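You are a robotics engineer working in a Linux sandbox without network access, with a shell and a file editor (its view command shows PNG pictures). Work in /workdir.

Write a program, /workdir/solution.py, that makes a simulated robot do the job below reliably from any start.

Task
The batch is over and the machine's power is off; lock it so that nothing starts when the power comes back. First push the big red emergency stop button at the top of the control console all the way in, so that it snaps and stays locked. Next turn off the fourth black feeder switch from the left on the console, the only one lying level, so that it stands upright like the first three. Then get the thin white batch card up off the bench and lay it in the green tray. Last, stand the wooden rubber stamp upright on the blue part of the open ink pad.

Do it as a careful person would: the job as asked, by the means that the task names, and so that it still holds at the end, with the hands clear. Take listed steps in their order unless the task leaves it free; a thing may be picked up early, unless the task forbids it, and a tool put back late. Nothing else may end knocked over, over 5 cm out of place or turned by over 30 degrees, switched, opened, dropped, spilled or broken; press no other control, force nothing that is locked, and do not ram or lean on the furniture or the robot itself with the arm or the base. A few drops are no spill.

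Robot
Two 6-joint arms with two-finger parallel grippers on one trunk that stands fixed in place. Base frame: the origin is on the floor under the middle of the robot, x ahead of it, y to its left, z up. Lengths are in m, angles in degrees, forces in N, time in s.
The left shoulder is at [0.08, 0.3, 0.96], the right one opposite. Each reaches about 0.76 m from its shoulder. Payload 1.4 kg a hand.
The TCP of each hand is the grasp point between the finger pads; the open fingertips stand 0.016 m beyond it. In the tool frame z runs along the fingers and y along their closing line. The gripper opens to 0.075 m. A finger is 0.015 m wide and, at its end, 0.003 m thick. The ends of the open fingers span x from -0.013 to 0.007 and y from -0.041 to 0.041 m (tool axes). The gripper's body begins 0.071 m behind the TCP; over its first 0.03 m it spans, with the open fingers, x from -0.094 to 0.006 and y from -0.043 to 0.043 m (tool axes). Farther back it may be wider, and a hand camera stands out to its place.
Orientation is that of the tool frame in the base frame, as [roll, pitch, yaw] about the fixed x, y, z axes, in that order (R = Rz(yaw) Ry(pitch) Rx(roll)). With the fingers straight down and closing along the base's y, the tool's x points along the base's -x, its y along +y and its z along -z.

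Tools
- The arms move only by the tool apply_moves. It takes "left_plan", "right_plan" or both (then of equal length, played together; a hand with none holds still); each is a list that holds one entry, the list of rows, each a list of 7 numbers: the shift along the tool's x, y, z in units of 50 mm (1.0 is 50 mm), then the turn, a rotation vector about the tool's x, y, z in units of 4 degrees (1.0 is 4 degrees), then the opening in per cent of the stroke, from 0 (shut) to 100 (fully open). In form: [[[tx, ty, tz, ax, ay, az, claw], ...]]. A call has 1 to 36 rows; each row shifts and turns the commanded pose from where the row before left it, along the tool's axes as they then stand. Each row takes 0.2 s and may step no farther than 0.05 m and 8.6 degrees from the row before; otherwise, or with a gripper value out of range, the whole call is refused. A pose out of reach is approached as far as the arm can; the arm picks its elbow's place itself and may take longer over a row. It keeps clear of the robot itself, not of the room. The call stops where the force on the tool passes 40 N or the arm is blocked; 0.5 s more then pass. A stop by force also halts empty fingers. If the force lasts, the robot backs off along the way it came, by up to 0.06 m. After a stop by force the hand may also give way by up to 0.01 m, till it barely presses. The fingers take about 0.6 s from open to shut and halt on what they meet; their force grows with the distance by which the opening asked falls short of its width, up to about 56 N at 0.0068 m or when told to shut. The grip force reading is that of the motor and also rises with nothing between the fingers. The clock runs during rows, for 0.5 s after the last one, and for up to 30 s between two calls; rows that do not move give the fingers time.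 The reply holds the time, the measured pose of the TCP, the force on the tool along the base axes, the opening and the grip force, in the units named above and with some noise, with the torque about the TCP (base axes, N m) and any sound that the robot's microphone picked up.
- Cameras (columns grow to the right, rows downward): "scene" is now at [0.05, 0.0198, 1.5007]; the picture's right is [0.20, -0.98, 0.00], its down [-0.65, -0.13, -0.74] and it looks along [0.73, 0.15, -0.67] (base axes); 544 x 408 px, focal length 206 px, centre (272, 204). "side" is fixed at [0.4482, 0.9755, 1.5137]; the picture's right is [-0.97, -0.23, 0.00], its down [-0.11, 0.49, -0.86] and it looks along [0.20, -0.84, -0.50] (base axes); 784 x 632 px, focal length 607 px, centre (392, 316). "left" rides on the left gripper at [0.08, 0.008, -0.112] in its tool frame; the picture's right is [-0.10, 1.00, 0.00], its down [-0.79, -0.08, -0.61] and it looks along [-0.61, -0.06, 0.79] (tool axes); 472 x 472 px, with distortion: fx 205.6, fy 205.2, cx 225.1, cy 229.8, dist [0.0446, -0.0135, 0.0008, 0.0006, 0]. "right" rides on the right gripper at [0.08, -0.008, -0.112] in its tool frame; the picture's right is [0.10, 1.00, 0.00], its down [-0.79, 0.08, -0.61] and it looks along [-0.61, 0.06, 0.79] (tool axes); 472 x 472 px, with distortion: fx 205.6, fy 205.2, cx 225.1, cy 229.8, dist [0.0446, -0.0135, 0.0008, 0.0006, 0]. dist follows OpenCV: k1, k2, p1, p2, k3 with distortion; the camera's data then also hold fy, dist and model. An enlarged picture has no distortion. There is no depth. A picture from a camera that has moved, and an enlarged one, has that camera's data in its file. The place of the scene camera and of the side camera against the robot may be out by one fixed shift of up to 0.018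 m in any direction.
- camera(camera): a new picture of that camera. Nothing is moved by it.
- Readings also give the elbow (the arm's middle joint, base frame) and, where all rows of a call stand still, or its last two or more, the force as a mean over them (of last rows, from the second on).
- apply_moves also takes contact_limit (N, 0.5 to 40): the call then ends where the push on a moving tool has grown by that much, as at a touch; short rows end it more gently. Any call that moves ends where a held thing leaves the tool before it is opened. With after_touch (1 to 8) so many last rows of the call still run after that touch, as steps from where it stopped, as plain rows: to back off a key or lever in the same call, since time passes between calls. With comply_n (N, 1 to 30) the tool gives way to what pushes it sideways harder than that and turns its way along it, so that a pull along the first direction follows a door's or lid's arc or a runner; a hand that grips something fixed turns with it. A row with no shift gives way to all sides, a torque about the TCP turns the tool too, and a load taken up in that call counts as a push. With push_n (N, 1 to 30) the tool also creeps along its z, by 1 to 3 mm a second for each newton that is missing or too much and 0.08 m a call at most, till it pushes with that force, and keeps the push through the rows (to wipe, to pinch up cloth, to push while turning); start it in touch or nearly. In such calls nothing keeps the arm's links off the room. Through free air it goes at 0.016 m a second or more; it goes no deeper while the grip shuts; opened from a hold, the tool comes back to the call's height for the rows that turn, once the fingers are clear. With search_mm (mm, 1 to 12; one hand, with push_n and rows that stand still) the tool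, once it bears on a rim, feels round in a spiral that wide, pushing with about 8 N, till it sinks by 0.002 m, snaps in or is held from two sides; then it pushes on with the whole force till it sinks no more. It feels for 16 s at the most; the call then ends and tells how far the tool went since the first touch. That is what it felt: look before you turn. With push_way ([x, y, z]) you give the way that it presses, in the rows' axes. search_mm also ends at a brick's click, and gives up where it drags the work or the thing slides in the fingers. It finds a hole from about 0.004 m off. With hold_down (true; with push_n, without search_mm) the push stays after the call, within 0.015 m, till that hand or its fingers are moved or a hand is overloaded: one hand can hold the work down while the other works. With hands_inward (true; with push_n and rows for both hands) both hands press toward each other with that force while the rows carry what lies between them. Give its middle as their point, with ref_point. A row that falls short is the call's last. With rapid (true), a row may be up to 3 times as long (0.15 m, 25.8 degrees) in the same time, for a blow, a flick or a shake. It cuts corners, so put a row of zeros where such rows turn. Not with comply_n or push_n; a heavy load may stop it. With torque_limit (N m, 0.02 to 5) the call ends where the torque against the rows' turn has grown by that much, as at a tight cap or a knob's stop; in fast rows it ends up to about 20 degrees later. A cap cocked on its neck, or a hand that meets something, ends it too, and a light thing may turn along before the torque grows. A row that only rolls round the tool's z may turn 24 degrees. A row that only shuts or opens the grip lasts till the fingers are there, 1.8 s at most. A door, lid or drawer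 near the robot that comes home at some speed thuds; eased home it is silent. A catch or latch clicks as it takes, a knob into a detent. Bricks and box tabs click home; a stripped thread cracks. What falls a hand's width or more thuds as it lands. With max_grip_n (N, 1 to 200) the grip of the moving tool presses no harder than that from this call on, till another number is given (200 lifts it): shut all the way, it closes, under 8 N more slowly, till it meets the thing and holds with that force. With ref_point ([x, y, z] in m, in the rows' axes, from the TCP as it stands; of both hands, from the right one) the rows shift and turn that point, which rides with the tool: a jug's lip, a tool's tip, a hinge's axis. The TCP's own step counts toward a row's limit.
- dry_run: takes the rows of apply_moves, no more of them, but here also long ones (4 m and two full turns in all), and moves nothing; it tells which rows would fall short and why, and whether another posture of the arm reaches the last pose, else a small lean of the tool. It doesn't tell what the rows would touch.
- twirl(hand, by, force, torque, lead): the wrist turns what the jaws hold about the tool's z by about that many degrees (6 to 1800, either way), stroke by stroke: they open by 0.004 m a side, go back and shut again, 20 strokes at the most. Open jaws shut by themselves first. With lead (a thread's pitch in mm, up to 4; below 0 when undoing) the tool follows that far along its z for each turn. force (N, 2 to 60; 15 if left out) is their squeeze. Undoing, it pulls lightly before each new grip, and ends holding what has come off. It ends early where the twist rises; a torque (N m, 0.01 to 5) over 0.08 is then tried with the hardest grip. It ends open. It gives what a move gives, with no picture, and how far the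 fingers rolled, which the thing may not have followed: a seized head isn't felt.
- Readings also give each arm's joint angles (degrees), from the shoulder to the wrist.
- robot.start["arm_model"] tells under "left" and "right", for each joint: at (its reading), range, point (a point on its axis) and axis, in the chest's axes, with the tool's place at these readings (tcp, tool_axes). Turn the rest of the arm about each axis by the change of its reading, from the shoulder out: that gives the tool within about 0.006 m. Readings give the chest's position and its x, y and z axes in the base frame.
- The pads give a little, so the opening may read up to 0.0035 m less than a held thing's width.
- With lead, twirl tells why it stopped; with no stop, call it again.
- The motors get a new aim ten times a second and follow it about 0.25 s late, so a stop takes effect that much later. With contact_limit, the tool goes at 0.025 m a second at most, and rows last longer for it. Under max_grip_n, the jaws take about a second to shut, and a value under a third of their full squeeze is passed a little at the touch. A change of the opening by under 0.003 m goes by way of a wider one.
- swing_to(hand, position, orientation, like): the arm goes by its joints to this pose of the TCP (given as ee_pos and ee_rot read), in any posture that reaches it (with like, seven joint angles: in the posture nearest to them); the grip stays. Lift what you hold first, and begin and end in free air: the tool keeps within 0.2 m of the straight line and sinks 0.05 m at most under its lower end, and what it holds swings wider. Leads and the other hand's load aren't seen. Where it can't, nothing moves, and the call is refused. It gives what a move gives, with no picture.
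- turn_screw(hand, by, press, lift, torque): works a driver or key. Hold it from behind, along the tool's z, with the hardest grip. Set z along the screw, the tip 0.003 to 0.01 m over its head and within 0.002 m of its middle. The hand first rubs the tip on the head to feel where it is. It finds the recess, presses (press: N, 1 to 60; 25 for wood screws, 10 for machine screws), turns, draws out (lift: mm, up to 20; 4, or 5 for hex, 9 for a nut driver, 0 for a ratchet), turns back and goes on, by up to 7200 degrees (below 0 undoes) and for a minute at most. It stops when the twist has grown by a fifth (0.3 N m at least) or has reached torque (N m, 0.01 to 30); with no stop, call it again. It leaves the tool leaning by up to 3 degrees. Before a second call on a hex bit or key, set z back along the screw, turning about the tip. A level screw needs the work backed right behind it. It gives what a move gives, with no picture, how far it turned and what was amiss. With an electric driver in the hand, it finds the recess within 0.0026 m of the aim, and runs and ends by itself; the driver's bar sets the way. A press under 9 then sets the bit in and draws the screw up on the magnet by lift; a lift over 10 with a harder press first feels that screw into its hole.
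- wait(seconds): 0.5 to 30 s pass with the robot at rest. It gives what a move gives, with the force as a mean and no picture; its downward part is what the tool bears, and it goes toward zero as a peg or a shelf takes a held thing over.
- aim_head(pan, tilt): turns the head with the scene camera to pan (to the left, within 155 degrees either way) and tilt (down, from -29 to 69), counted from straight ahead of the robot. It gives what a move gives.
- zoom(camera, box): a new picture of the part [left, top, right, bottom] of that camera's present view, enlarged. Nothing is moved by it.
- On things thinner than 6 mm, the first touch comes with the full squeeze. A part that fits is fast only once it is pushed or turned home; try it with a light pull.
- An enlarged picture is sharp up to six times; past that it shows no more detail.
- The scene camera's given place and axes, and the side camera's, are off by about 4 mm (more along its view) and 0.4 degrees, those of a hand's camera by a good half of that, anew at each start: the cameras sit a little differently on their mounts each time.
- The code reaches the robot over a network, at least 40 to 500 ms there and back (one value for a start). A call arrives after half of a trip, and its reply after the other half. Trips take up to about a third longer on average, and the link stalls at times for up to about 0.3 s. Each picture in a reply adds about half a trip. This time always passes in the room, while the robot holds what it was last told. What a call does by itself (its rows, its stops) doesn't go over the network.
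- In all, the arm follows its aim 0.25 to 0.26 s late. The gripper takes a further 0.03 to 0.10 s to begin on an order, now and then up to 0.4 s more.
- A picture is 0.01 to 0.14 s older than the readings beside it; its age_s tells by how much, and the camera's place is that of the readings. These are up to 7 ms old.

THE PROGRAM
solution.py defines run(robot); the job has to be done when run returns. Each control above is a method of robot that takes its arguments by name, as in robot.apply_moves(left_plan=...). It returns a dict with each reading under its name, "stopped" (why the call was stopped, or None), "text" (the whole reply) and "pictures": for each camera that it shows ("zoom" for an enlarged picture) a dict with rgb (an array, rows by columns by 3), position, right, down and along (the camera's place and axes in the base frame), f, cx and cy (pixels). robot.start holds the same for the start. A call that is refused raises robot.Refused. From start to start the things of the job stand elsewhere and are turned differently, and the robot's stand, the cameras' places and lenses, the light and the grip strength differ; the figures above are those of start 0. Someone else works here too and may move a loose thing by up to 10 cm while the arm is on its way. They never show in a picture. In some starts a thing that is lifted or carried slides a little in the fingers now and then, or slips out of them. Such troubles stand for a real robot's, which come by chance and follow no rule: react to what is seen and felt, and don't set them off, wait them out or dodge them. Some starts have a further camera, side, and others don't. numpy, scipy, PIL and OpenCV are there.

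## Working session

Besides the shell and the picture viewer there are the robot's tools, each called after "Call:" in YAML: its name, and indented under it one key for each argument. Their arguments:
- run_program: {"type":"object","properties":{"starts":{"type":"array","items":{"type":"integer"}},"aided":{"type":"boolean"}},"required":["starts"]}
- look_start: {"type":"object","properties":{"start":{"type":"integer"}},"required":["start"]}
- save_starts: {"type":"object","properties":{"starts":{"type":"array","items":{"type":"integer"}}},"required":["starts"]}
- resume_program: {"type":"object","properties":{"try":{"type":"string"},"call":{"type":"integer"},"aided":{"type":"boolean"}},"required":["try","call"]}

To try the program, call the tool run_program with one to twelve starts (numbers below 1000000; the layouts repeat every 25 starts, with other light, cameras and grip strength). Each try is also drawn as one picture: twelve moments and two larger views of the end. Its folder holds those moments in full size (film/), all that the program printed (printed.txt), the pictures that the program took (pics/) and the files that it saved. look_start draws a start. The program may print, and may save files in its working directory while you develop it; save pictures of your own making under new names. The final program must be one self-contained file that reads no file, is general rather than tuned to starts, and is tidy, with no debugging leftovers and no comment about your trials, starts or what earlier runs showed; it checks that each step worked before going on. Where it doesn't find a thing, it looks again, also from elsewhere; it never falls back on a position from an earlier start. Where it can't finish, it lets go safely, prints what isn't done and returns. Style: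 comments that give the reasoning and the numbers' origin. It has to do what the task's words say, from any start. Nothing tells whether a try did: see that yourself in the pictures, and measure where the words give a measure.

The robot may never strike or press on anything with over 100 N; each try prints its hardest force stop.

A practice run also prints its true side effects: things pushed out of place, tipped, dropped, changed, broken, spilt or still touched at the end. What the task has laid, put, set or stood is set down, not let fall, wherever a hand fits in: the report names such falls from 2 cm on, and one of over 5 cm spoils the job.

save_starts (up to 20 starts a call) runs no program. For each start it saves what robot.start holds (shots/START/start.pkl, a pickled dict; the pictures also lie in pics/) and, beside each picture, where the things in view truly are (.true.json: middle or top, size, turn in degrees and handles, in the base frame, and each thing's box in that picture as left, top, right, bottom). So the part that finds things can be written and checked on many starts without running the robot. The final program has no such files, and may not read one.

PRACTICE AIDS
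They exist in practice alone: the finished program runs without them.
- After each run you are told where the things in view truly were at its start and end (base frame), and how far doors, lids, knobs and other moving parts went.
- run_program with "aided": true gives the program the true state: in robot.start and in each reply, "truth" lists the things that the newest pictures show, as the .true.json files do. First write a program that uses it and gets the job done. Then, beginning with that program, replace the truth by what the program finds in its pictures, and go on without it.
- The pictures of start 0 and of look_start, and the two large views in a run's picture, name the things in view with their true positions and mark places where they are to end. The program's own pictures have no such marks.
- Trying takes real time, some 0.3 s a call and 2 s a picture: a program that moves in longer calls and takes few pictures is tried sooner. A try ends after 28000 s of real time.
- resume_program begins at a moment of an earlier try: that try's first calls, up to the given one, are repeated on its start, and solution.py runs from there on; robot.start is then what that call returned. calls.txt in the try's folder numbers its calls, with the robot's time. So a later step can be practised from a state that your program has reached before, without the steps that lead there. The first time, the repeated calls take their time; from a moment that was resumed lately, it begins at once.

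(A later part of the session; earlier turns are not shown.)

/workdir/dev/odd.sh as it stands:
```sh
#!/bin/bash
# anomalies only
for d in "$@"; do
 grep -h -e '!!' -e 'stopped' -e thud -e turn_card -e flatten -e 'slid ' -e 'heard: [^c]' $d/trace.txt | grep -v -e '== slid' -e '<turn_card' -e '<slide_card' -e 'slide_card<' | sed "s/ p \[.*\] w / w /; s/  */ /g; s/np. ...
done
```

Call:
run_program:
  starts: [65,66,67,68,69,70,71,73,76,81,82,89]

```text
start 65: the program ran to its end; ended at 498 s after 234 calls; force stops 1, the hardest at 40 N; side effects: none; picture: runs/031_start65/film.png
truly, at the start (base frame, m): emergency stop middle [0.791, 0.253, 1.175], slid to 0.0 (shut 0.0, open 0.008); end cap feeder switch middle [0.736, 0.335, 1.015], turned to 90.0 degrees (shut 0.0, open 90.0); index card middle [0.595, -0.012, 0.88], turned 176.0 degrees; passed tray middle [0.79, -0.06, 0.9], turned 52.0 degrees; rubber stamp middle [0.704, 0.206, 0.919], turned -130.0 degrees; ink pad top [0.435, 0.108, 0.894], turned -60.0 degrees; main switch middle [0.606, 0.465, 0.932], turned to 0.0 degrees (shut 0.0, open 90.0); spare housing feeder switch middle [0.596, 0.475, 1.015], turned to 0.0 degrees (shut 0.0, open 90.0); main housing feeder switch middle [0.642, 0.429, 1.015], turned to 0.0 degrees (shut 0.0, open 90.0); ink pad middle [0.466, 0.126, 0.888], turned -60.0 degrees; reset button middle [0.599, 0.479, 1.085], slid to -0.0 (shut 0.0, open 0.004); air shut-off valve middle [0.692, 0.381, 0.932], turned to 90.0 degrees (shut 0.0, open 90.0); start button middle [0.646, 0.432, 1.085], slid to -0.0 (shut 0.0, open 0.004); valve body feeder switch middle [0.689, 0.382, 1.015], turned to 0.0 degrees (shut 0.0, open 90.0); stop button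 middle [0.692, 0.385, 1.085], slid to -0.0 (shut 0.0, open 0.004); pressure regulator middle [0.777, 0.296, 0.932], turned to 120.0 degrees (shut -120.0, open 120.0)
truly, at the end (base frame, m): emergency stop middle [0.796, 0.259, 1.175], slid to 0.008 (shut 0.0, open 0.008); end cap feeder switch middle [0.736, 0.335, 1.015], turned to 0.1 degrees (shut 0.0, open 90.0); index card middle [0.8, -0.065, 0.883], turned -125.0 degrees; passed tray middle [0.79, -0.06, 0.9], turned 52.0 degrees; rubber stamp middle [0.438, 0.117, 0.933], turned 126.0 degrees; ink pad top [0.435, 0.108, 0.894], turned -60.0 degrees
truly, parts that move: emergency stop slides from 0 (shut) to 8 (open) mm: 0 at the start, 0 to 8 on the way, 8 at the end; end cap feeder switch turns from 0 (shut) to 90 (open) degrees: 90 at the start, -0 to 90 on the way, 0.1 at the end; main switch turns from 0 (shut) to 90 (open) degrees: 0 at the start, 0 to 0 on the way, 0 at the end; spare housing feeder switch turns from 0 (shut) to 90 (open) degrees: 0 at the start, 0 to 0 on the way, 0 at the end; main housing feeder switch turns from 0 (shut) to 90 (open) degrees: 0 at the start, 0 to 0 on the way, 0 at the end; reset button slides from 0 (shut) to 4 (open) mm: -0 at the start, -0 to -0 on the way, -0 at the end; air shut-off valve turns from 0 (shut) to 90 (open) degrees: 90 at the start, 90 to 90 on the way, 90 at the end; start button slides from 0 (shut) to 4 (open) mm: -0 at the start, -0 to -0 on the way, -0 at the end
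All four steps are done.

start 66: the program ran to its end; ended at 340 s after 212 calls; force stops 0; side effects: none; picture: runs/031_start66/film.png
truly, at the start (base frame, m): emergency stop middle [0.791, 0.253, 1.175], slid to 0.0 (shut 0.0, open 0.008); end cap feeder switch middle [0.736, 0.335, 1.015], turned to 90.0 degrees (shut 0.0, open 90.0); index card middle [0.576, -0.01, 0.88], turned -24.0 degrees; passed tray middle [0.692, -0.19, 0.9], turned 112.0 degrees; rubber stamp middle [0.642, 0.075, 0.919], turned -80.0 degrees; ink pad top [0.443, 0.244, 0.894], turned -32.0 degrees; ink pad middle [0.462, 0.275, 0.888], turned -32.0 degrees; main switch middle [0.606, 0.465, 0.932], turned to 0.0 degrees (shut 0.0, open 90.0); spare housing feeder switch middle [0.596, 0.475, 1.015], turned to 0.0 degrees (shut 0.0, open 90.0); main housing feeder switch middle [0.642, 0.429, 1.015], turned to 0.0 degrees (shut 0.0, open 90.0); reset button middle [0.599, 0.479, 1.085], slid to -0.0 (shut 0.0, open 0.004); air shut-off valve middle [0.692, 0.381, 0.932], turned to 90.0 degrees (shut 0.0, open 90.0); start button middle [0.646, 0.432, 1.085], slid to -0.0 (shut 0.0, open 0.004); valve body feeder switch middle [0.689, 0.382, 1.015], turned to 0.0 degrees (shut 0.0, open 90.0); stop button middle [0.692, 0.385, 1.085], slid to -0.0 (shut 0.0, open 0.004)
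truly, at the end (base frame, m): emergency stop middle [0.796, 0.259, 1.175], slid to 0.008 (shut 0.0, open 0.008); end cap feeder switch middle [0.736, 0.335, 1.015], turned to 0.0 degrees (shut 0.0, open 90.0); index card middle [0.7, -0.187, 0.883], turned -72.0 degrees; passed tray middle [0.692, -0.19, 0.9], turned 112.0 degrees; rubber stamp middle [0.444, 0.245, 0.933], turned -34.0 degrees; ink pad top [0.443, 0.244, 0.894], turned -32.0 degrees
truly, parts that move: emergency stop slides from 0 (shut) to 8 (open) mm: 0 at the start, 0 to 8 on the way, 8 at the end; end cap feeder switch turns from 0 (shut) to 90 (open) degrees: 90 at the start, -0 to 90 on the way, 0 at the end; main switch turns from 0 (shut) to 90 (open) degrees: 0 at the start, 0 to 0 on the way, 0 at the end; spare housing feeder switch turns from 0 (shut) to 90 (open) degrees: 0 at the start, 0 to 0 on the way, 0 at the end; main housing feeder switch turns from 0 (shut) to 90 (open) degrees: 0 at the start, 0 to 0 on the way, 0 at the end; reset button slides from 0 (shut) to 4 (open) mm: -0 at the start, -0 to -0 on the way, -0 at the end; air shut-off valve turns from 0 (shut) to 90 (open) degrees: 90 at the start, 90 to 90 on the way, 90 at the end; start button slides from 0 (shut) to 4 (open) mm: -0 at the start, -0 to -0 on the way, -0 at the end
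All four steps are done.

start 67: the program ran to its end; ended at 351 s after 236 calls; force stops 0; side effects: none; picture: runs/031_start67/film.png
truly, at the start (base frame, m): emergency stop middle [0.788, -0.23, 1.175], slid to 0.0 (shut 0.0, open 0.008); end cap feeder switch middle [0.807, -0.133, 1.015], turned to 90.0 degrees (shut 0.0, open 90.0); index card middle [0.441, -0.393, 0.88], turned -55.0 degrees; passed tray middle [0.637, -0.409, 0.9], turned -94.0 degrees; rubber stamp middle [0.696, -0.234, 0.919], turned -154.0 degrees; ink pad top [0.528, -0.072, 0.894], turned 52.0 degrees; tools drawer middle [0.581, -0.23, 0.766], slid to 0.0 (shut 0.0, open 0.4); ink pad middle [0.499, -0.05, 0.888], turned 52.0 degrees; keys drawer middle [0.581, -0.23, 0.651], slid to 0.0 (shut 0.0, open 0.4)
truly, at the end (base frame, m): emergency stop middle [0.796, -0.23, 1.175], slid to 0.008 (shut 0.0, open 0.008); end cap feeder switch middle [0.807, -0.133, 1.015], turned to -0.0 degrees (shut 0.0, open 90.0); index card middle [0.651, -0.406, 0.883], turned -95.0 degrees; passed tray middle [0.637, -0.409, 0.9], turned -94.0 degrees; rubber stamp middle [0.524, -0.072, 0.933], turned -128.0 degrees; ink pad top [0.528, -0.072, 0.894], turned 52.0 degrees
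truly, parts that move: emergency stop slides from 0 (shut) to 8 (open) mm: 0 at the start, 0 to 8 on the way, 8 at the end; end cap feeder switch turns from 0 (shut) to 90 (open) degrees: 90 at the start, -0 to 90 on the way, -0 at the end; tools drawer slides from 0 (shut) to 400 (open) mm: 0 at the start, 0 to 0 on the way, 0 at the end; keys drawer slides from 0 (shut) to 400 (open) mm: 0 at the start, 0 to 0 on the way, 0 at the end; reset button slides from 0 (shut) to 4 (open) mm: -0 at the start, -0 to -0 on the way, -0 at the end; spare housing feeder switch turns from 0 (shut) to 90 (open) degrees: 0 at the start, 0 to 0 on the way, 0 at the end; start button slides from 0 (shut) to 4 (open) mm: -0 at the start, -0 to -0 on the way, -0 at the end; main housing feeder switch turns from 0 (shut) to 90 (open) degrees: 0 at the start, 0 to 0 on the way, 0 at the end
All four steps are done.

start 68: the program ran to its end; ended at 396 s after 213 calls; force stops 0; side effects: none; picture: runs/031_start68/film.png
truly, at the start (base frame, m): emergency stop middle [0.788, 0.27, 1.175], slid to 0.0 (shut 0.0, open 0.008); end cap feeder switch middle [0.807, 0.367, 1.015], turned to 90.0 degrees (shut 0.0, open 90.0); index card middle [0.495, 0.209, 0.88], turned 137.0 degrees; passed tray middle [0.495, 0.006, 0.9], turned 55.0 degrees; rubber stamp middle [0.643, 0.178, 0.919], turned -16.0 degrees; ink pad top [0.557, 0.349, 0.894], turned 28.0 degrees; ink pad middle [0.54, 0.381, 0.888], turned 28.0 degrees; tools drawer middle [0.581, 0.27, 0.766], slid to 0.0 (shut 0.0, open 0.4); kitchen scale tare button middle [0.614, -0.465, 0.899], slid to -0.0 (shut 0.0, open 0.002); keys drawer middle [0.581, 0.27, 0.651], slid to 0.0 (shut 0.0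, open 0.4); kitchen scale middle [0.7, -0.41, 0.889], turned -90.0 degrees
truly, at the end (base frame, m): emergency stop middle [0.796, 0.27, 1.175], slid to 0.008 (shut 0.0, open 0.008); end cap feeder switch middle [0.807, 0.367, 1.015], turned to -0.0 degrees (shut 0.0, open 90.0); index card middle [0.505, 0.003, 0.883], turned 56.0 degrees; passed tray middle [0.49, 0.008, 0.9], turned 57.0 degrees; rubber stamp middle [0.554, 0.347, 0.933], turned 29.0 degrees; ink pad top [0.557, 0.349, 0.894], turned 28.0 degrees
truly, parts that move: emergency stop slides from 0 (shut) to 8 (open) mm: 0 at the start, 0 to 8 on the way, 8 at the end; end cap feeder switch turns from 0 (shut) to 90 (open) degrees: 90 at the start, -0 to 90 on the way, -0 at the end; tools drawer slides from 0 (shut) to 400 (open) mm: 0 at the start, 0 to 0 on the way, 0 at the end; kitchen scale tare button slides from 0 (shut) to 2 (open) mm: -0 at the start, -0 to -0 on the way, -0 at the end; keys drawer slides from 0 (shut) to 400 (open) mm: 0 at the start, 0 to 0 on the way, 0 at the end; index button slides from 0 (shut) to 4 (open) mm: -0 at the start, -0 to -0 on the way, -0 at the end; slides button slides from 0 (shut) to 4 (open) mm: -0 at the start, -0 to -0 on the way, -0 at the end; stop button slides from 0 (shut) to 4 (open) mm: -0 at the start, -0 to -0 on the way, -0 at the end
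All four steps are done.

start 69: the program ran to its end; ended at 364 s after 195 calls; force stops 1, the hardest at 40 N; side effects: none; picture: runs/031_start69/film.png
truly, at the start (base frame, m): emergency stop middle [0.788, 0.27, 1.175], slid to 0.0 (shut 0.0, open 0.008); end cap feeder switch middle [0.807, 0.367, 1.015], turned to 90.0 degrees (shut 0.0, open 90.0); index card middle [0.457, 0.306, 0.88], turned -179.0 degrees; passed tray middle [0.426, -0.041, 0.9], turned -177.0 degrees; rubber stamp middle [0.649, 0.228, 0.919], turned 27.0 degrees; ink pad top [0.615, 0.397, 0.894], turned 41.0 degrees; tools drawer middle [0.581, 0.27, 0.766], slid to 0.0 (shut 0.0, open 0.4); ink pad middle [0.591, 0.424, 0.888], turned 41.0 degrees; kitchen scale tare button middle [0.614, -0.465, 0.899], slid to -0.0 (shut 0.0, open 0.002); keys drawer middle [0.581, 0.27, 0.651], slid to 0.0 (shut 0.0, open 0.4); kitchen scale middle [0.7, -0.41, 0.889], turned -90.0 degrees
truly, at the end (base frame, m): emergency stop middle [0.796, 0.27, 1.175], slid to 0.008 (shut 0.0, open 0.008); end cap feeder switch middle [0.807, 0.367, 1.015], turned to 0.0 degrees (shut 0.0, open 90.0); index card middle [0.431, -0.032, 0.883], turned 177.0 degrees; passed tray middle [0.426, -0.041, 0.9], turned -177.0 degrees; rubber stamp middle [0.608, 0.398, 0.933], turned 38.0 degrees; ink pad top [0.615, 0.397, 0.894], turned 41.0 degrees
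truly, parts that move: emergency stop slides from 0 (shut) to 8 (open) mm: 0 at the start, 0 to 8 on the way, 8 at the end; end cap feeder switch turns from 0 (shut) to 90 (open) degrees: 90 at the start, -0 to 90 on the way, 0 at the end; tools drawer slides from 0 (shut) to 400 (open) mm: 0 at the start, 0 to 0 on the way, 0 at the end; kitchen scale tare button slides from 0 (shut) to 2 (open) mm: -0 at the start, -0 to -0 on the way, -0 at the end; keys drawer slides from 0 (shut) to 400 (open) mm: 0 at the start, 0 to 0 on the way, 0 at the end; index button slides from 0 (shut) to 4 (open) mm: -0 at the start, -0 to -0 on the way, -0 at the end; slides button slides from 0 (shut) to 4 (open) mm: -0 at the start, -0 to -0 on the way, -0 at the end; stop button slides from 0 (shut) to 4 (open) mm: -0 at the start, -0 to -0 on the way, -0 at the end
All four steps are done.

start 70: the program ran to its end; ended at 275 s after 188 calls; force stops 1, the hardest at 40 N; side effects: none; picture: runs/031_start70/film.png
truly, at the start (base frame, m): emergency stop middle [0.738, 0.12, 1.175], slid to 0.0 (shut 0.0, open 0.008); end cap feeder switch middle [0.757, 0.217, 1.015], turned to 90.0 degrees (shut 0.0, open 90.0); index card middle [0.347, 0.077, 0.88], turned -140.0 degrees; passed tray middle [0.549, -0.154, 0.9], turned -179.0 degrees; rubber stamp middle [0.471, 0.094, 0.919], turned 48.0 degrees; ink pad top [0.355, 0.2, 0.894], turned 2.0 degrees; ink pad middle [0.354, 0.236, 0.888], turned 2.0 degrees; tools drawer middle [0.531, 0.12, 0.766], slid to 0.0 (shut 0.0, open 0.4); kitchen scale middle [0.65, -0.56, 0.889], turned -90.0 degrees
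truly, at the end (base frame, m): emergency stop middle [0.746, 0.12, 1.175], slid to 0.008 (shut 0.0, open 0.008); end cap feeder switch middle [0.757, 0.217, 1.015], turned to -0.0 degrees (shut 0.0, open 90.0); index card middle [0.55, -0.164, 0.883], turned -175.0 degrees; passed tray middle [0.549, -0.154, 0.9], turned -179.0 degrees; rubber stamp middle [0.358, 0.204, 0.933], turned 3.0 degrees; ink pad top [0.355, 0.2, 0.894], turned 2.0 degrees
truly, parts that move: emergency stop slides from 0 (shut) to 8 (open) mm: 0 at the start, 0 to 8 on the way, 8 at the end; end cap feeder switch turns from 0 (shut) to 90 (open) degrees: 90 at the start, -0 to 90 on the way, -0 at the end; tools drawer slides from 0 (shut) to 400 (open) mm: 0 at the start, 0 to 0 on the way, 0 at the end; stop button slides from 0 (shut) to 4 (open) mm: -0 at the start, -0 to -0 on the way, -0 at the end; valve body feeder switch turns from 0 (shut) to 90 (open) degrees: 0 at the start, 0 to 0 on the way, 0 at the end; index button slides from 0 (shut) to 4 (open) mm: -0 at the start, -0 to -0 on the way, -0 at the end; start button slides from 0 (shut) to 4 (open) mm: -0 at the start, -0 to -0 on the way, -0 at the end; main housing feeder switch turns from 0 (shut) to 90 (open) degrees: 0 at the start, 0 to 0 on the way, 0 at the end
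All four steps are done.

start 71: the program ran to its end; ended at 366 s after 206 calls; force stops 1, the hardest at 40 N; side effects: none; picture: runs/031_start71/film.png
truly, at the start (base frame, m): emergency stop middle [0.788, 0.22, 1.175], slid to 0.0 (shut 0.0, open 0.008); end cap feeder switch middle [0.807, 0.317, 1.015], turned to 90.0 degrees (shut 0.0, open 90.0); index card middle [0.486, 0.111, 0.88], turned -5.0 degrees; passed tray middle [0.442, -0.075, 0.9], turned 102.0 degrees; rubber stamp middle [0.637, 0.108, 0.919], turned -174.0 degrees; ink pad top [0.489, 0.485, 0.894], turned -90.0 degrees; ink pad middle [0.525, 0.485, 0.888], turned -90.0 degrees; tools drawer middle [0.581, 0.22, 0.766], slid to 0.0 (shut 0.0, open 0.4); keys drawer middle [0.581, 0.22, 0.651], slid to 0.0 (shut 0.0, open 0.4); kitchen scale tare button middle [0.614, -0.515, 0.899], slid to -0.0 (shut 0.0, open 0.002); kitchen scale middle [0.7, -0.46, 0.889], turned -90.0 degrees
truly, at the end (base frame, m): emergency stop middle [0.796, 0.22, 1.175], slid to 0.008 (shut 0.0, open 0.008); end cap feeder switch middle [0.807, 0.317, 1.015], turned to 0.4 degrees (shut 0.0, open 90.0); index card middle [0.453, -0.075, 0.883], turned -81.0 degrees; passed tray middle [0.442, -0.075, 0.9], turned 102.0 degrees; rubber stamp middle [0.482, 0.477, 0.933], turned -91.0 degrees; ink pad top [0.489, 0.485, 0.894], turned -90.0 degrees
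truly, parts that move: emergency stop slides from 0 (shut) to 8 (open) mm: 0 at the start, 0 to 8 on the way, 8 at the end; end cap feeder switch turns from 0 (shut) to 90 (open) degrees: 90 at the start, -0 to 90 on the way, 0.4 at the end; tools drawer slides from 0 (shut) to 400 (open) mm: 0 at the start, 0 to 0 on the way, 0 at the end; keys drawer slides from 0 (shut) to 400 (open) mm: 0 at the start, 0 to 0 on the way, 0 at the end; kitchen scale tare button slides from 0 (shut) to 2 (open) mm: -0 at the start, -0 to -0 on the way, -0 at the end; index button slides from 0 (shut) to 4 (open) mm: -0 at the start, -0 to -0 on the way, -0 at the end; stop button slides from 0 (shut) to 4 (open) mm: -0 at the start, -0 to -0 on the way, -0 at the end; valve body feeder switch turns from 0 (shut) to 90 (open) degrees: 0 at the start, 0 to 0 on the way, 0 at the end
All four steps are done.

start 73: the program ran to its end; ended at 415 s after 245 calls; force stops 0; side effects: none; picture: runs/031_start73/film.png
truly, at the start (base frame, m): emergency stop middle [0.788, 0.27, 1.175], slid to 0.0 (shut 0.0, open 0.008); end cap feeder switch middle [0.807, 0.367, 1.015], turned to 90.0 degrees (shut 0.0, open 90.0); index card middle [0.465, 0.217, 0.88], turned 114.0 degrees; passed tray middle [0.559, -0.026, 0.9], turned -169.0 degrees; rubber stamp middle [0.594, 0.186, 0.919], turned 89.0 degrees; ink pad top [0.652, 0.453, 0.894], turned 27.0 degrees; tools drawer middle [0.581, 0.27, 0.766], slid to 0.0 (shut 0.0, open 0.4); kitchen scale tare button middle [0.614, -0.465, 0.899], slid to -0.0 (shut 0.0, open 0.002); keys drawer middle [0.581, 0.27, 0.651], slid to 0.0 (shut 0.0, open 0.4); ink pad middle [0.635, 0.485, 0.888], turned 27.0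 degrees; kitchen scale middle [0.7, -0.41, 0.889], turned -90.0 degrees
truly, at the end (base frame, m): emergency stop middle [0.796, 0.27, 1.175], slid to 0.008 (shut 0.0, open 0.008); end cap feeder switch middle [0.807, 0.367, 1.015], turned to -0.0 degrees (shut 0.0, open 90.0); index card middle [0.614, 0.071, 0.883], turned -170.0 degrees; passed tray middle [0.6, 0.056, 0.9], turned -170.0 degrees; rubber stamp middle [0.648, 0.451, 0.933], turned -152.0 degrees; ink pad top [0.652, 0.453, 0.894], turned 28.0 degrees
truly, parts that move: emergency stop slides from 0 (shut) to 8 (open) mm: 0 at the start, 0 to 8 on the way, 8 at the end; end cap feeder switch turns from 0 (shut) to 90 (open) degrees: 90 at the start, -0 to 90 on the way, -0 at the end; tools drawer slides from 0 (shut) to 400 (open) mm: 0 at the start, 0 to 0 on the way, 0 at the end; kitchen scale tare button slides from 0 (shut) to 2 (open) mm: -0 at the start, -0 to -0 on the way, -0 at the end; keys drawer slides from 0 (shut) to 400 (open) mm: 0 at the start, 0 to 0 on the way, 0 at the end; index button slides from 0 (shut) to 4 (open) mm: -0 at the start, -0 to -0 on the way, -0 at the end; slides button slides from 0 (shut) to 4 (open) mm: -0 at the start, -0 to -0 on the way, -0 at the end; stop button slides from 0 (shut) to 4 (open) mm: -0 at the start, -0 to -0 on the way, -0 at the end
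All four steps are done.

start 76: the program ran to its end; ended at 335 s after 190 calls; force stops 1, the hardest at 40 N; side effects: none; picture: runs/031_start76/film.png
truly, at the start (base frame, m): emergency stop middle [0.738, 0.22, 1.175], slid to 0.0 (shut 0.0, open 0.008); end cap feeder switch middle [0.757, 0.317, 1.015], turned to 90.0 degrees (shut 0.0, open 90.0); index card middle [0.349, 0.188, 0.88], turned 121.0 degrees; passed tray middle [0.545, 0.098, 0.9], turned -5.0 degrees; rubber stamp middle [0.476, 0.25, 0.919], turned 121.0 degrees; ink pad top [0.569, 0.435, 0.894], turned -174.0 degrees; ink pad middle [0.573, 0.399, 0.888], turned -174.0 degrees; kitchen scale middle [0.65, -0.46, 0.889], turned -90.0 degrees
truly, at the end (base frame, m): emergency stop middle [0.746, 0.22, 1.175], slid to 0.008 (shut 0.0, open 0.008); end cap feeder switch middle [0.757, 0.317, 1.015], turned to 0.2 degrees (shut 0.0, open 90.0); index card middle [0.548, 0.117, 0.883], turned 174.0 degrees; passed tray middle [0.546, 0.102, 0.9], turned -6.0 degrees; rubber stamp middle [0.567, 0.434, 0.933], turned -176.0 degrees; ink pad top [0.569, 0.435, 0.894], turned -174.0 degrees
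truly, parts that move: emergency stop slides from 0 (shut) to 8 (open) mm: 0 at the start, 0 to 8 on the way, 8 at the end; end cap feeder switch turns from 0 (shut) to 90 (open) degrees: 90 at the start, -0 to 90 on the way, 0.2 at the end; index button slides from 0 (shut) to 4 (open) mm: -0 at the start, -0 to -0 on the way, -0 at the end; valve body feeder switch turns from 0 (shut) to 90 (open) degrees: 0 at the start, 0 to 0 on the way, 0 at the end; stop button slides from 0 (shut) to 4 (open) mm: -0 at the start, -0 to -0 on the way, -0 at the end; slides button slides from 0 (shut) to 4 (open) mm: -0 at the start, -0 to -0 on the way, -0 at the end; feed rate knob turns from -120 (shut) to 120 (open) degrees: 0 at the start, 0 to 0 on the way, 0 at the end; main housing feeder switch turns from 0 (shut) to 90 (open) degrees: 0 at the start, 0 to 0 on the way, 0 at the end
All four steps are done.

start 81: the program ran to its end; ended at 355 s after 236 calls; force stops 0; side effects: none; picture: runs/031_start81/film.png
truly, at the start (base frame, m): emergency stop middle [0.788, -0.23, 1.175], slid to 0.0 (shut 0.0, open 0.008); end cap feeder switch middle [0.807, -0.133, 1.015], turned to 90.0 degrees (shut 0.0, open 90.0); index card middle [0.411, -0.223, 0.88], turned 89.0 degrees; passed tray middle [0.616, -0.445, 0.9], turned 24.0 degrees; rubber stamp middle [0.587, -0.271, 0.919], turned 179.0 degrees; ink pad top [0.571, -0.014, 0.894], turned -164.0 degrees; tools drawer middle [0.581, -0.23, 0.766], slid to 0.0 (shut 0.0, open 0.4); keys drawer middle [0.581, -0.23, 0.651], slid to 0.0 (shut 0.0, open 0.4); ink pad middle [0.581, -0.049, 0.888], turned -164.0 degrees
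truly, at the end (base frame, m): emergency stop middle [0.796, -0.23, 1.175], slid to 0.008 (shut 0.0, open 0.008); end cap feeder switch middle [0.807, -0.133, 1.015], turned to 0.0 degrees (shut 0.0, open 90.0); index card middle [0.624, -0.449, 0.883], turned 29.0 degrees; passed tray middle [0.616, -0.445, 0.9], turned 24.0 degrees; rubber stamp middle [0.567, -0.016, 0.933], turned -163.0 degrees; ink pad top [0.571, -0.014, 0.894], turned -164.0 degrees
truly, parts that move: emergency stop slides from 0 (shut) to 8 (open) mm: 0 at the start, 0 to 8 on the way, 8 at the end; end cap feeder switch turns from 0 (shut) to 90 (open) degrees: 90 at the start, -0 to 90 on the way, 0 at the end; tools drawer slides from 0 (shut) to 400 (open) mm: 0 at the start, 0 to 0 on the way, 0 at the end; keys drawer slides from 0 (shut) to 400 (open) mm: 0 at the start, 0 to 0 on the way, 0 at the end; spare housing feeder switch turns from 0 (shut) to 90 (open) degrees: 0 at the start, 0 to 0 on the way, 0 at the end; reset button slides from 0 (shut) to 4 (open) mm: -0 at the start, -0 to -0 on the way, -0 at the end; main housing feeder switch turns from 0 (shut) to 90 (open) degrees: 0 at the start, 0 to 0 on the way, 0 at the end; start button slides from 0 (shut) to 4 (open) mm: -0 at the start, -0 to -0 on the way, -0 at the end
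Looking again: the right hand does not find the card where it was
All four steps are done.

start 82: the program ran to its end; ended at 326 s after 224 calls; force stops 0; side effects: none; picture: runs/031_start82/film.png
truly, at the start (base frame, m): emergency stop middle [0.788, 0.27, 1.175], slid to 0.0 (shut 0.0, open 0.008); end cap feeder switch middle [0.807, 0.367, 1.015], turned to 90.0 degrees (shut 0.0, open 90.0); index card middle [0.465, 0.292, 0.88], turned 114.0 degrees; passed tray middle [0.613, 0.024, 0.9], turned 161.0 degrees; rubber stamp middle [0.62, 0.299, 0.919], turned 117.0 degrees; ink pad top [0.374, 0.483, 0.894], turned -168.0 degrees; ink pad middle [0.381, 0.448, 0.888], turned -168.0 degrees; tools drawer middle [0.581, 0.27, 0.766], slid to 0.0 (shut 0.0, open 0.4); kitchen scale tare button middle [0.614, -0.465, 0.899], slid to -0.0 (shut 0.0, open 0.002); keys drawer middle [0.581, 0.27, 0.651], slid to 0.0 (shut 0.0, open 0.4); kitchen scale middle [0.7, -0.41, 0.889], turned -90.0 degrees
truly, at the end (base frame, m): emergency stop middle [0.796, 0.27, 1.175], slid to 0.008 (shut 0.0, open 0.008); end cap feeder switch middle [0.807, 0.367, 1.015], turned to -0.0 degrees (shut 0.0, open 90.0); index card middle [0.623, 0.039, 0.883], turned 157.0 degrees; passed tray middle [0.614, 0.03, 0.9], turned 159.0 degrees; rubber stamp middle [0.37, 0.477, 0.933], turned -165.0 degrees; ink pad top [0.374, 0.483, 0.894], turned -168.0 degrees; ink pad middle [0.381, 0.448, 0.888], turned -168.0 degrees
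truly, parts that move: emergency stop slides from 0 (shut) to 8 (open) mm: 0 at the start, 0 to 8 on the way, 8 at the end; end cap feeder switch turns from 0 (shut) to 90 (open) degrees: 90 at the start, -0 to 90 on the way, -0 at the end; tools drawer slides from 0 (shut) to 400 (open) mm: 0 at the start, 0 to 0 on the way, 0 at the end; kitchen scale tare button slides from 0 (shut) to 2 (open) mm: -0 at the start, -0 to -0 on the way, -0 at the end; keys drawer slides from 0 (shut) to 400 (open) mm: 0 at the start, 0 to 0 on the way, 0 at the end; index button slides from 0 (shut) to 4 (open) mm: -0 at the start, -0 to -0 on the way, -0 at the end; slides button slides from 0 (shut) to 4 (open) mm: -0 at the start, -0 to -0 on the way, -0 at the end; valve body feeder switch turns from 0 (shut) to 90 (open) degrees: 0 at the start, 0 to 0 on the way, 0 at the end
All four steps are done.

start 89: the program ran to its end; ended at 472 s after 259 calls; force stops 1, the hardest at 40 N; side effects: none; picture: runs/031_start89/film.png
truly, at the start (base frame, m): emergency stop middle [0.738, -0.08, 1.175], slid to 0.0 (shut 0.0, open 0.008); end cap feeder switch middle [0.757, 0.017, 1.015], turned to 90.0 degrees (shut 0.0, open 90.0); index card middle [0.348, -0.087, 0.88], turned -63.0 degrees; passed tray middle [0.544, -0.399, 0.9], turned -28.0 degrees; rubber stamp middle [0.615, -0.116, 0.919], turned -29.0 degrees; ink pad top [0.395, 0.127, 0.894], turned 65.0 degrees; ink pad middle [0.362, 0.143, 0.888], turned 65.0 degrees
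truly, at the end (base frame, m): emergency stop middle [0.746, -0.08, 1.175], slid to 0.008 (shut 0.0, open 0.008); end cap feeder switch middle [0.757, 0.017, 1.015], turned to 0.6 degrees (shut 0.0, open 90.0); index card middle [0.557, -0.386, 0.883], turned -29.0 degrees; passed tray middle [0.546, -0.397, 0.9], turned -29.0 degrees; rubber stamp middle [0.396, 0.122, 0.933], turned 66.0 degrees; ink pad top [0.395, 0.127, 0.894], turned 65.0 degrees
truly, parts that move: emergency stop slides from 0 (shut) to 8 (open) mm: 0 at the start, 0 to 8 on the way, 8 at the end; end cap feeder switch turns from 0 (shut) to 90 (open) degrees: 90 at the start, -0 to 90 on the way, 0.6 at the end; start button slides from 0 (shut) to 4 (open) mm: -0 at the start, -0 to -0 on the way, -0 at the end; reset button slides from 0 (shut) to 4 (open) mm: -0 at the start, -0 to -0 on the way, -0 at the end; main housing feeder switch turns from 0 (shut) to 90 (open) degrees: 0 at the start, 0 to 0 on the way, 0 at the end; spare housing feeder switch turns from 0 (shut) to 90 (open) degrees: 0 at the start, 0 to 0 on the way, 0 at the end; stop button slides from 0 (shut) to 4 (open) mm: -0 at the start, -0 to -0 on the way, -0 at the end; valve body feeder switch turns from 0 (shut) to 90 (open) degrees: 0 at the start, 0 to 0 on the way, 0 at the end
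Looking again: the right hand does not find the card where it was
All four steps are done.
```

```bash
cd /workdir && W=170 dev/odd.sh runs/031_* | head -30; for d in runs/031_*; do echo -n "${d##*start}: "; grep -h -e '== slid' -e '== touch' $d/trace.txt | sed 's/ *== //; s/slide \(.\)[a-z]* from/\1/; s/  */ /g; s/\(0\.[0-9][0-9][0-9]\)[0-9]/\1/g; s/\[ /[/g' | tr '\n' ' ' | cut -c1-330; echo; done
```

```text
65:  87.8 l press<press<push_stop 4 w 0.014 0.2 ['heard: click', 'stopped in row 4 (left hand): the force on the tool passed its limit at 40 N (the readings are from afte
65:  == plan 2.20 turn_card
65:  294.4 r turn_card<move_card<work_at 20 w 0.0 31.6 
69:  80.9 l press<press<push_stop 2 w 0.0 0.0 ['heard: click', 'stopped in row 2 (left hand): the force on the tool passed its limit at 40 N (the readings are from after 
70:  61.2 l press<press<push_stop 2 w 0.0 0.0 ['heard: click', 'stopped in row 2 (left hand): the force on the tool passed its limit at 40 N (the readings are from after 
71:  72.2 l press<press<push_stop 2 w 0.0 0.1 ['heard: click', 'stopped in row 2 (left hand): the force on the tool passed its limit at 40 N (the readings are from after 
76:  75.0 l press<press<push_stop 2 w 0.0 0.0 ['heard: click', 'stopped in row 2 (left hand): the force on the tool passed its limit at 40 N (the readings are from after 
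81: !! Trouble the right hand does not find the card where it was
89:  80.9 r press<press<push_stop 2 w 0.0 0.0 ['heard: click', 'stopped in row 2 (right hand): the force on the tool passed its limit at 40 N (the readings are from after
89: !! Trouble the right hand does not find the card where it was
65: r [-0.355 -0.049] to [-0.474 -0.02 ] touch [-0.5 0.2 -4.7] touch [-0.7 -2.1 -4.7] slid to [-0.476 -0.024] 

66: l [-0.367 -0.033] to [-0.474 -0.06 ] touch [-0.7 1.5 -7.1] touch [-0.6 1.5 -6.8] touch [-1.4 1. -7. ] slid to [-0.471 -0.056] 

67: r [-0.377 -0.161] to [-0.474 -0.22 ] touch [-1.7 -0.5 -1.8] touch [-0.6 1.9 -1.5] touch [-0.3 1.1 -1.5] touch [-1.2 1.5 -1.8] slid to [-0.471 -0.220] 

68: l [-0.322 -0.061] to [-0.474 -0.06 ] touch [-1. 0.8 -2.8] touch [1. -0.5 -2.8] slid to [-0.474 -0.063] 

69: l [-0.361 0.035] to [-0.474 0.02 ] touch [0.8 0.3 -2.7] touch [-0. -1.4 -2.4] slid to [-0.474 0.021] 

70: l [-0.420 -0.043 ] to [-0.474 -0.06 ] touch [-0.2 0.7 -3.7] slid to [-0.472 -0.056] 

71: l [-0.332 -0.109] to [-0.474 0.04 ] touch [0.9 -0.4 -3.6] touch [-0.1 -2.9 -3.2] slid to [-0.473 0.028] 

73: l [-0.353 -0.052] to [-0.454 -0.24 ] touch [-0.1 -0.9 -3.7] slid to [-0.434 -0.234] l [-0.433 -0.237] to [-0.474 -0.28 ] touch [-0.3 1.3 -3.4] touch [-1.5 2.4 -3.5] slid to [-0.475 -0.274] 

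76: l [-0.419 -0.031] to [-0.474 -0.12 ] touch [0.2 0.2 -6.8] touch [-1.5 -1.1 -6.2] touch [-1.6 0.4 -5.9] slid to [-0.472 -0.114] 

81: r [-0.406 0.007] to [-0.474 0.1 ] r [-0.307 0.012] to [-0.474 0.1 ] touch [-1.8 0.5 -6.2] touch [-1.3 -0.9 -6.1] slid to [-0.475 0.095] 

82: l [-0.353 0.021] to [-0.454 -0.18 ] touch [-0.8 -0.2 -2.7] slid to [-0.438 -0.172] l [-0.436 -0.175] to [-0.474 -0.22 ] touch [-0.4 1.4 -2.8] touch [-0.3 -0. -3.1] touch [0.2 1.2 -2.7] touch [1.7 2. -2.6] slid to [-0.469 -0.218] 

89: r [-0.419 -0.007] to [-0.434 -0.22 ] r [-0.370 -0.072] to [-0.414 -0.3 ] touch [-0.2 0.3 -2.6] slid to [-0.398 -0.292] r [-0.395 -0.290] to [-0.474 -0.42 ] touch [1. 0.1 0.4] touch [0.2 0.7 0.2] slid to [-0.474 -0.418] 
```

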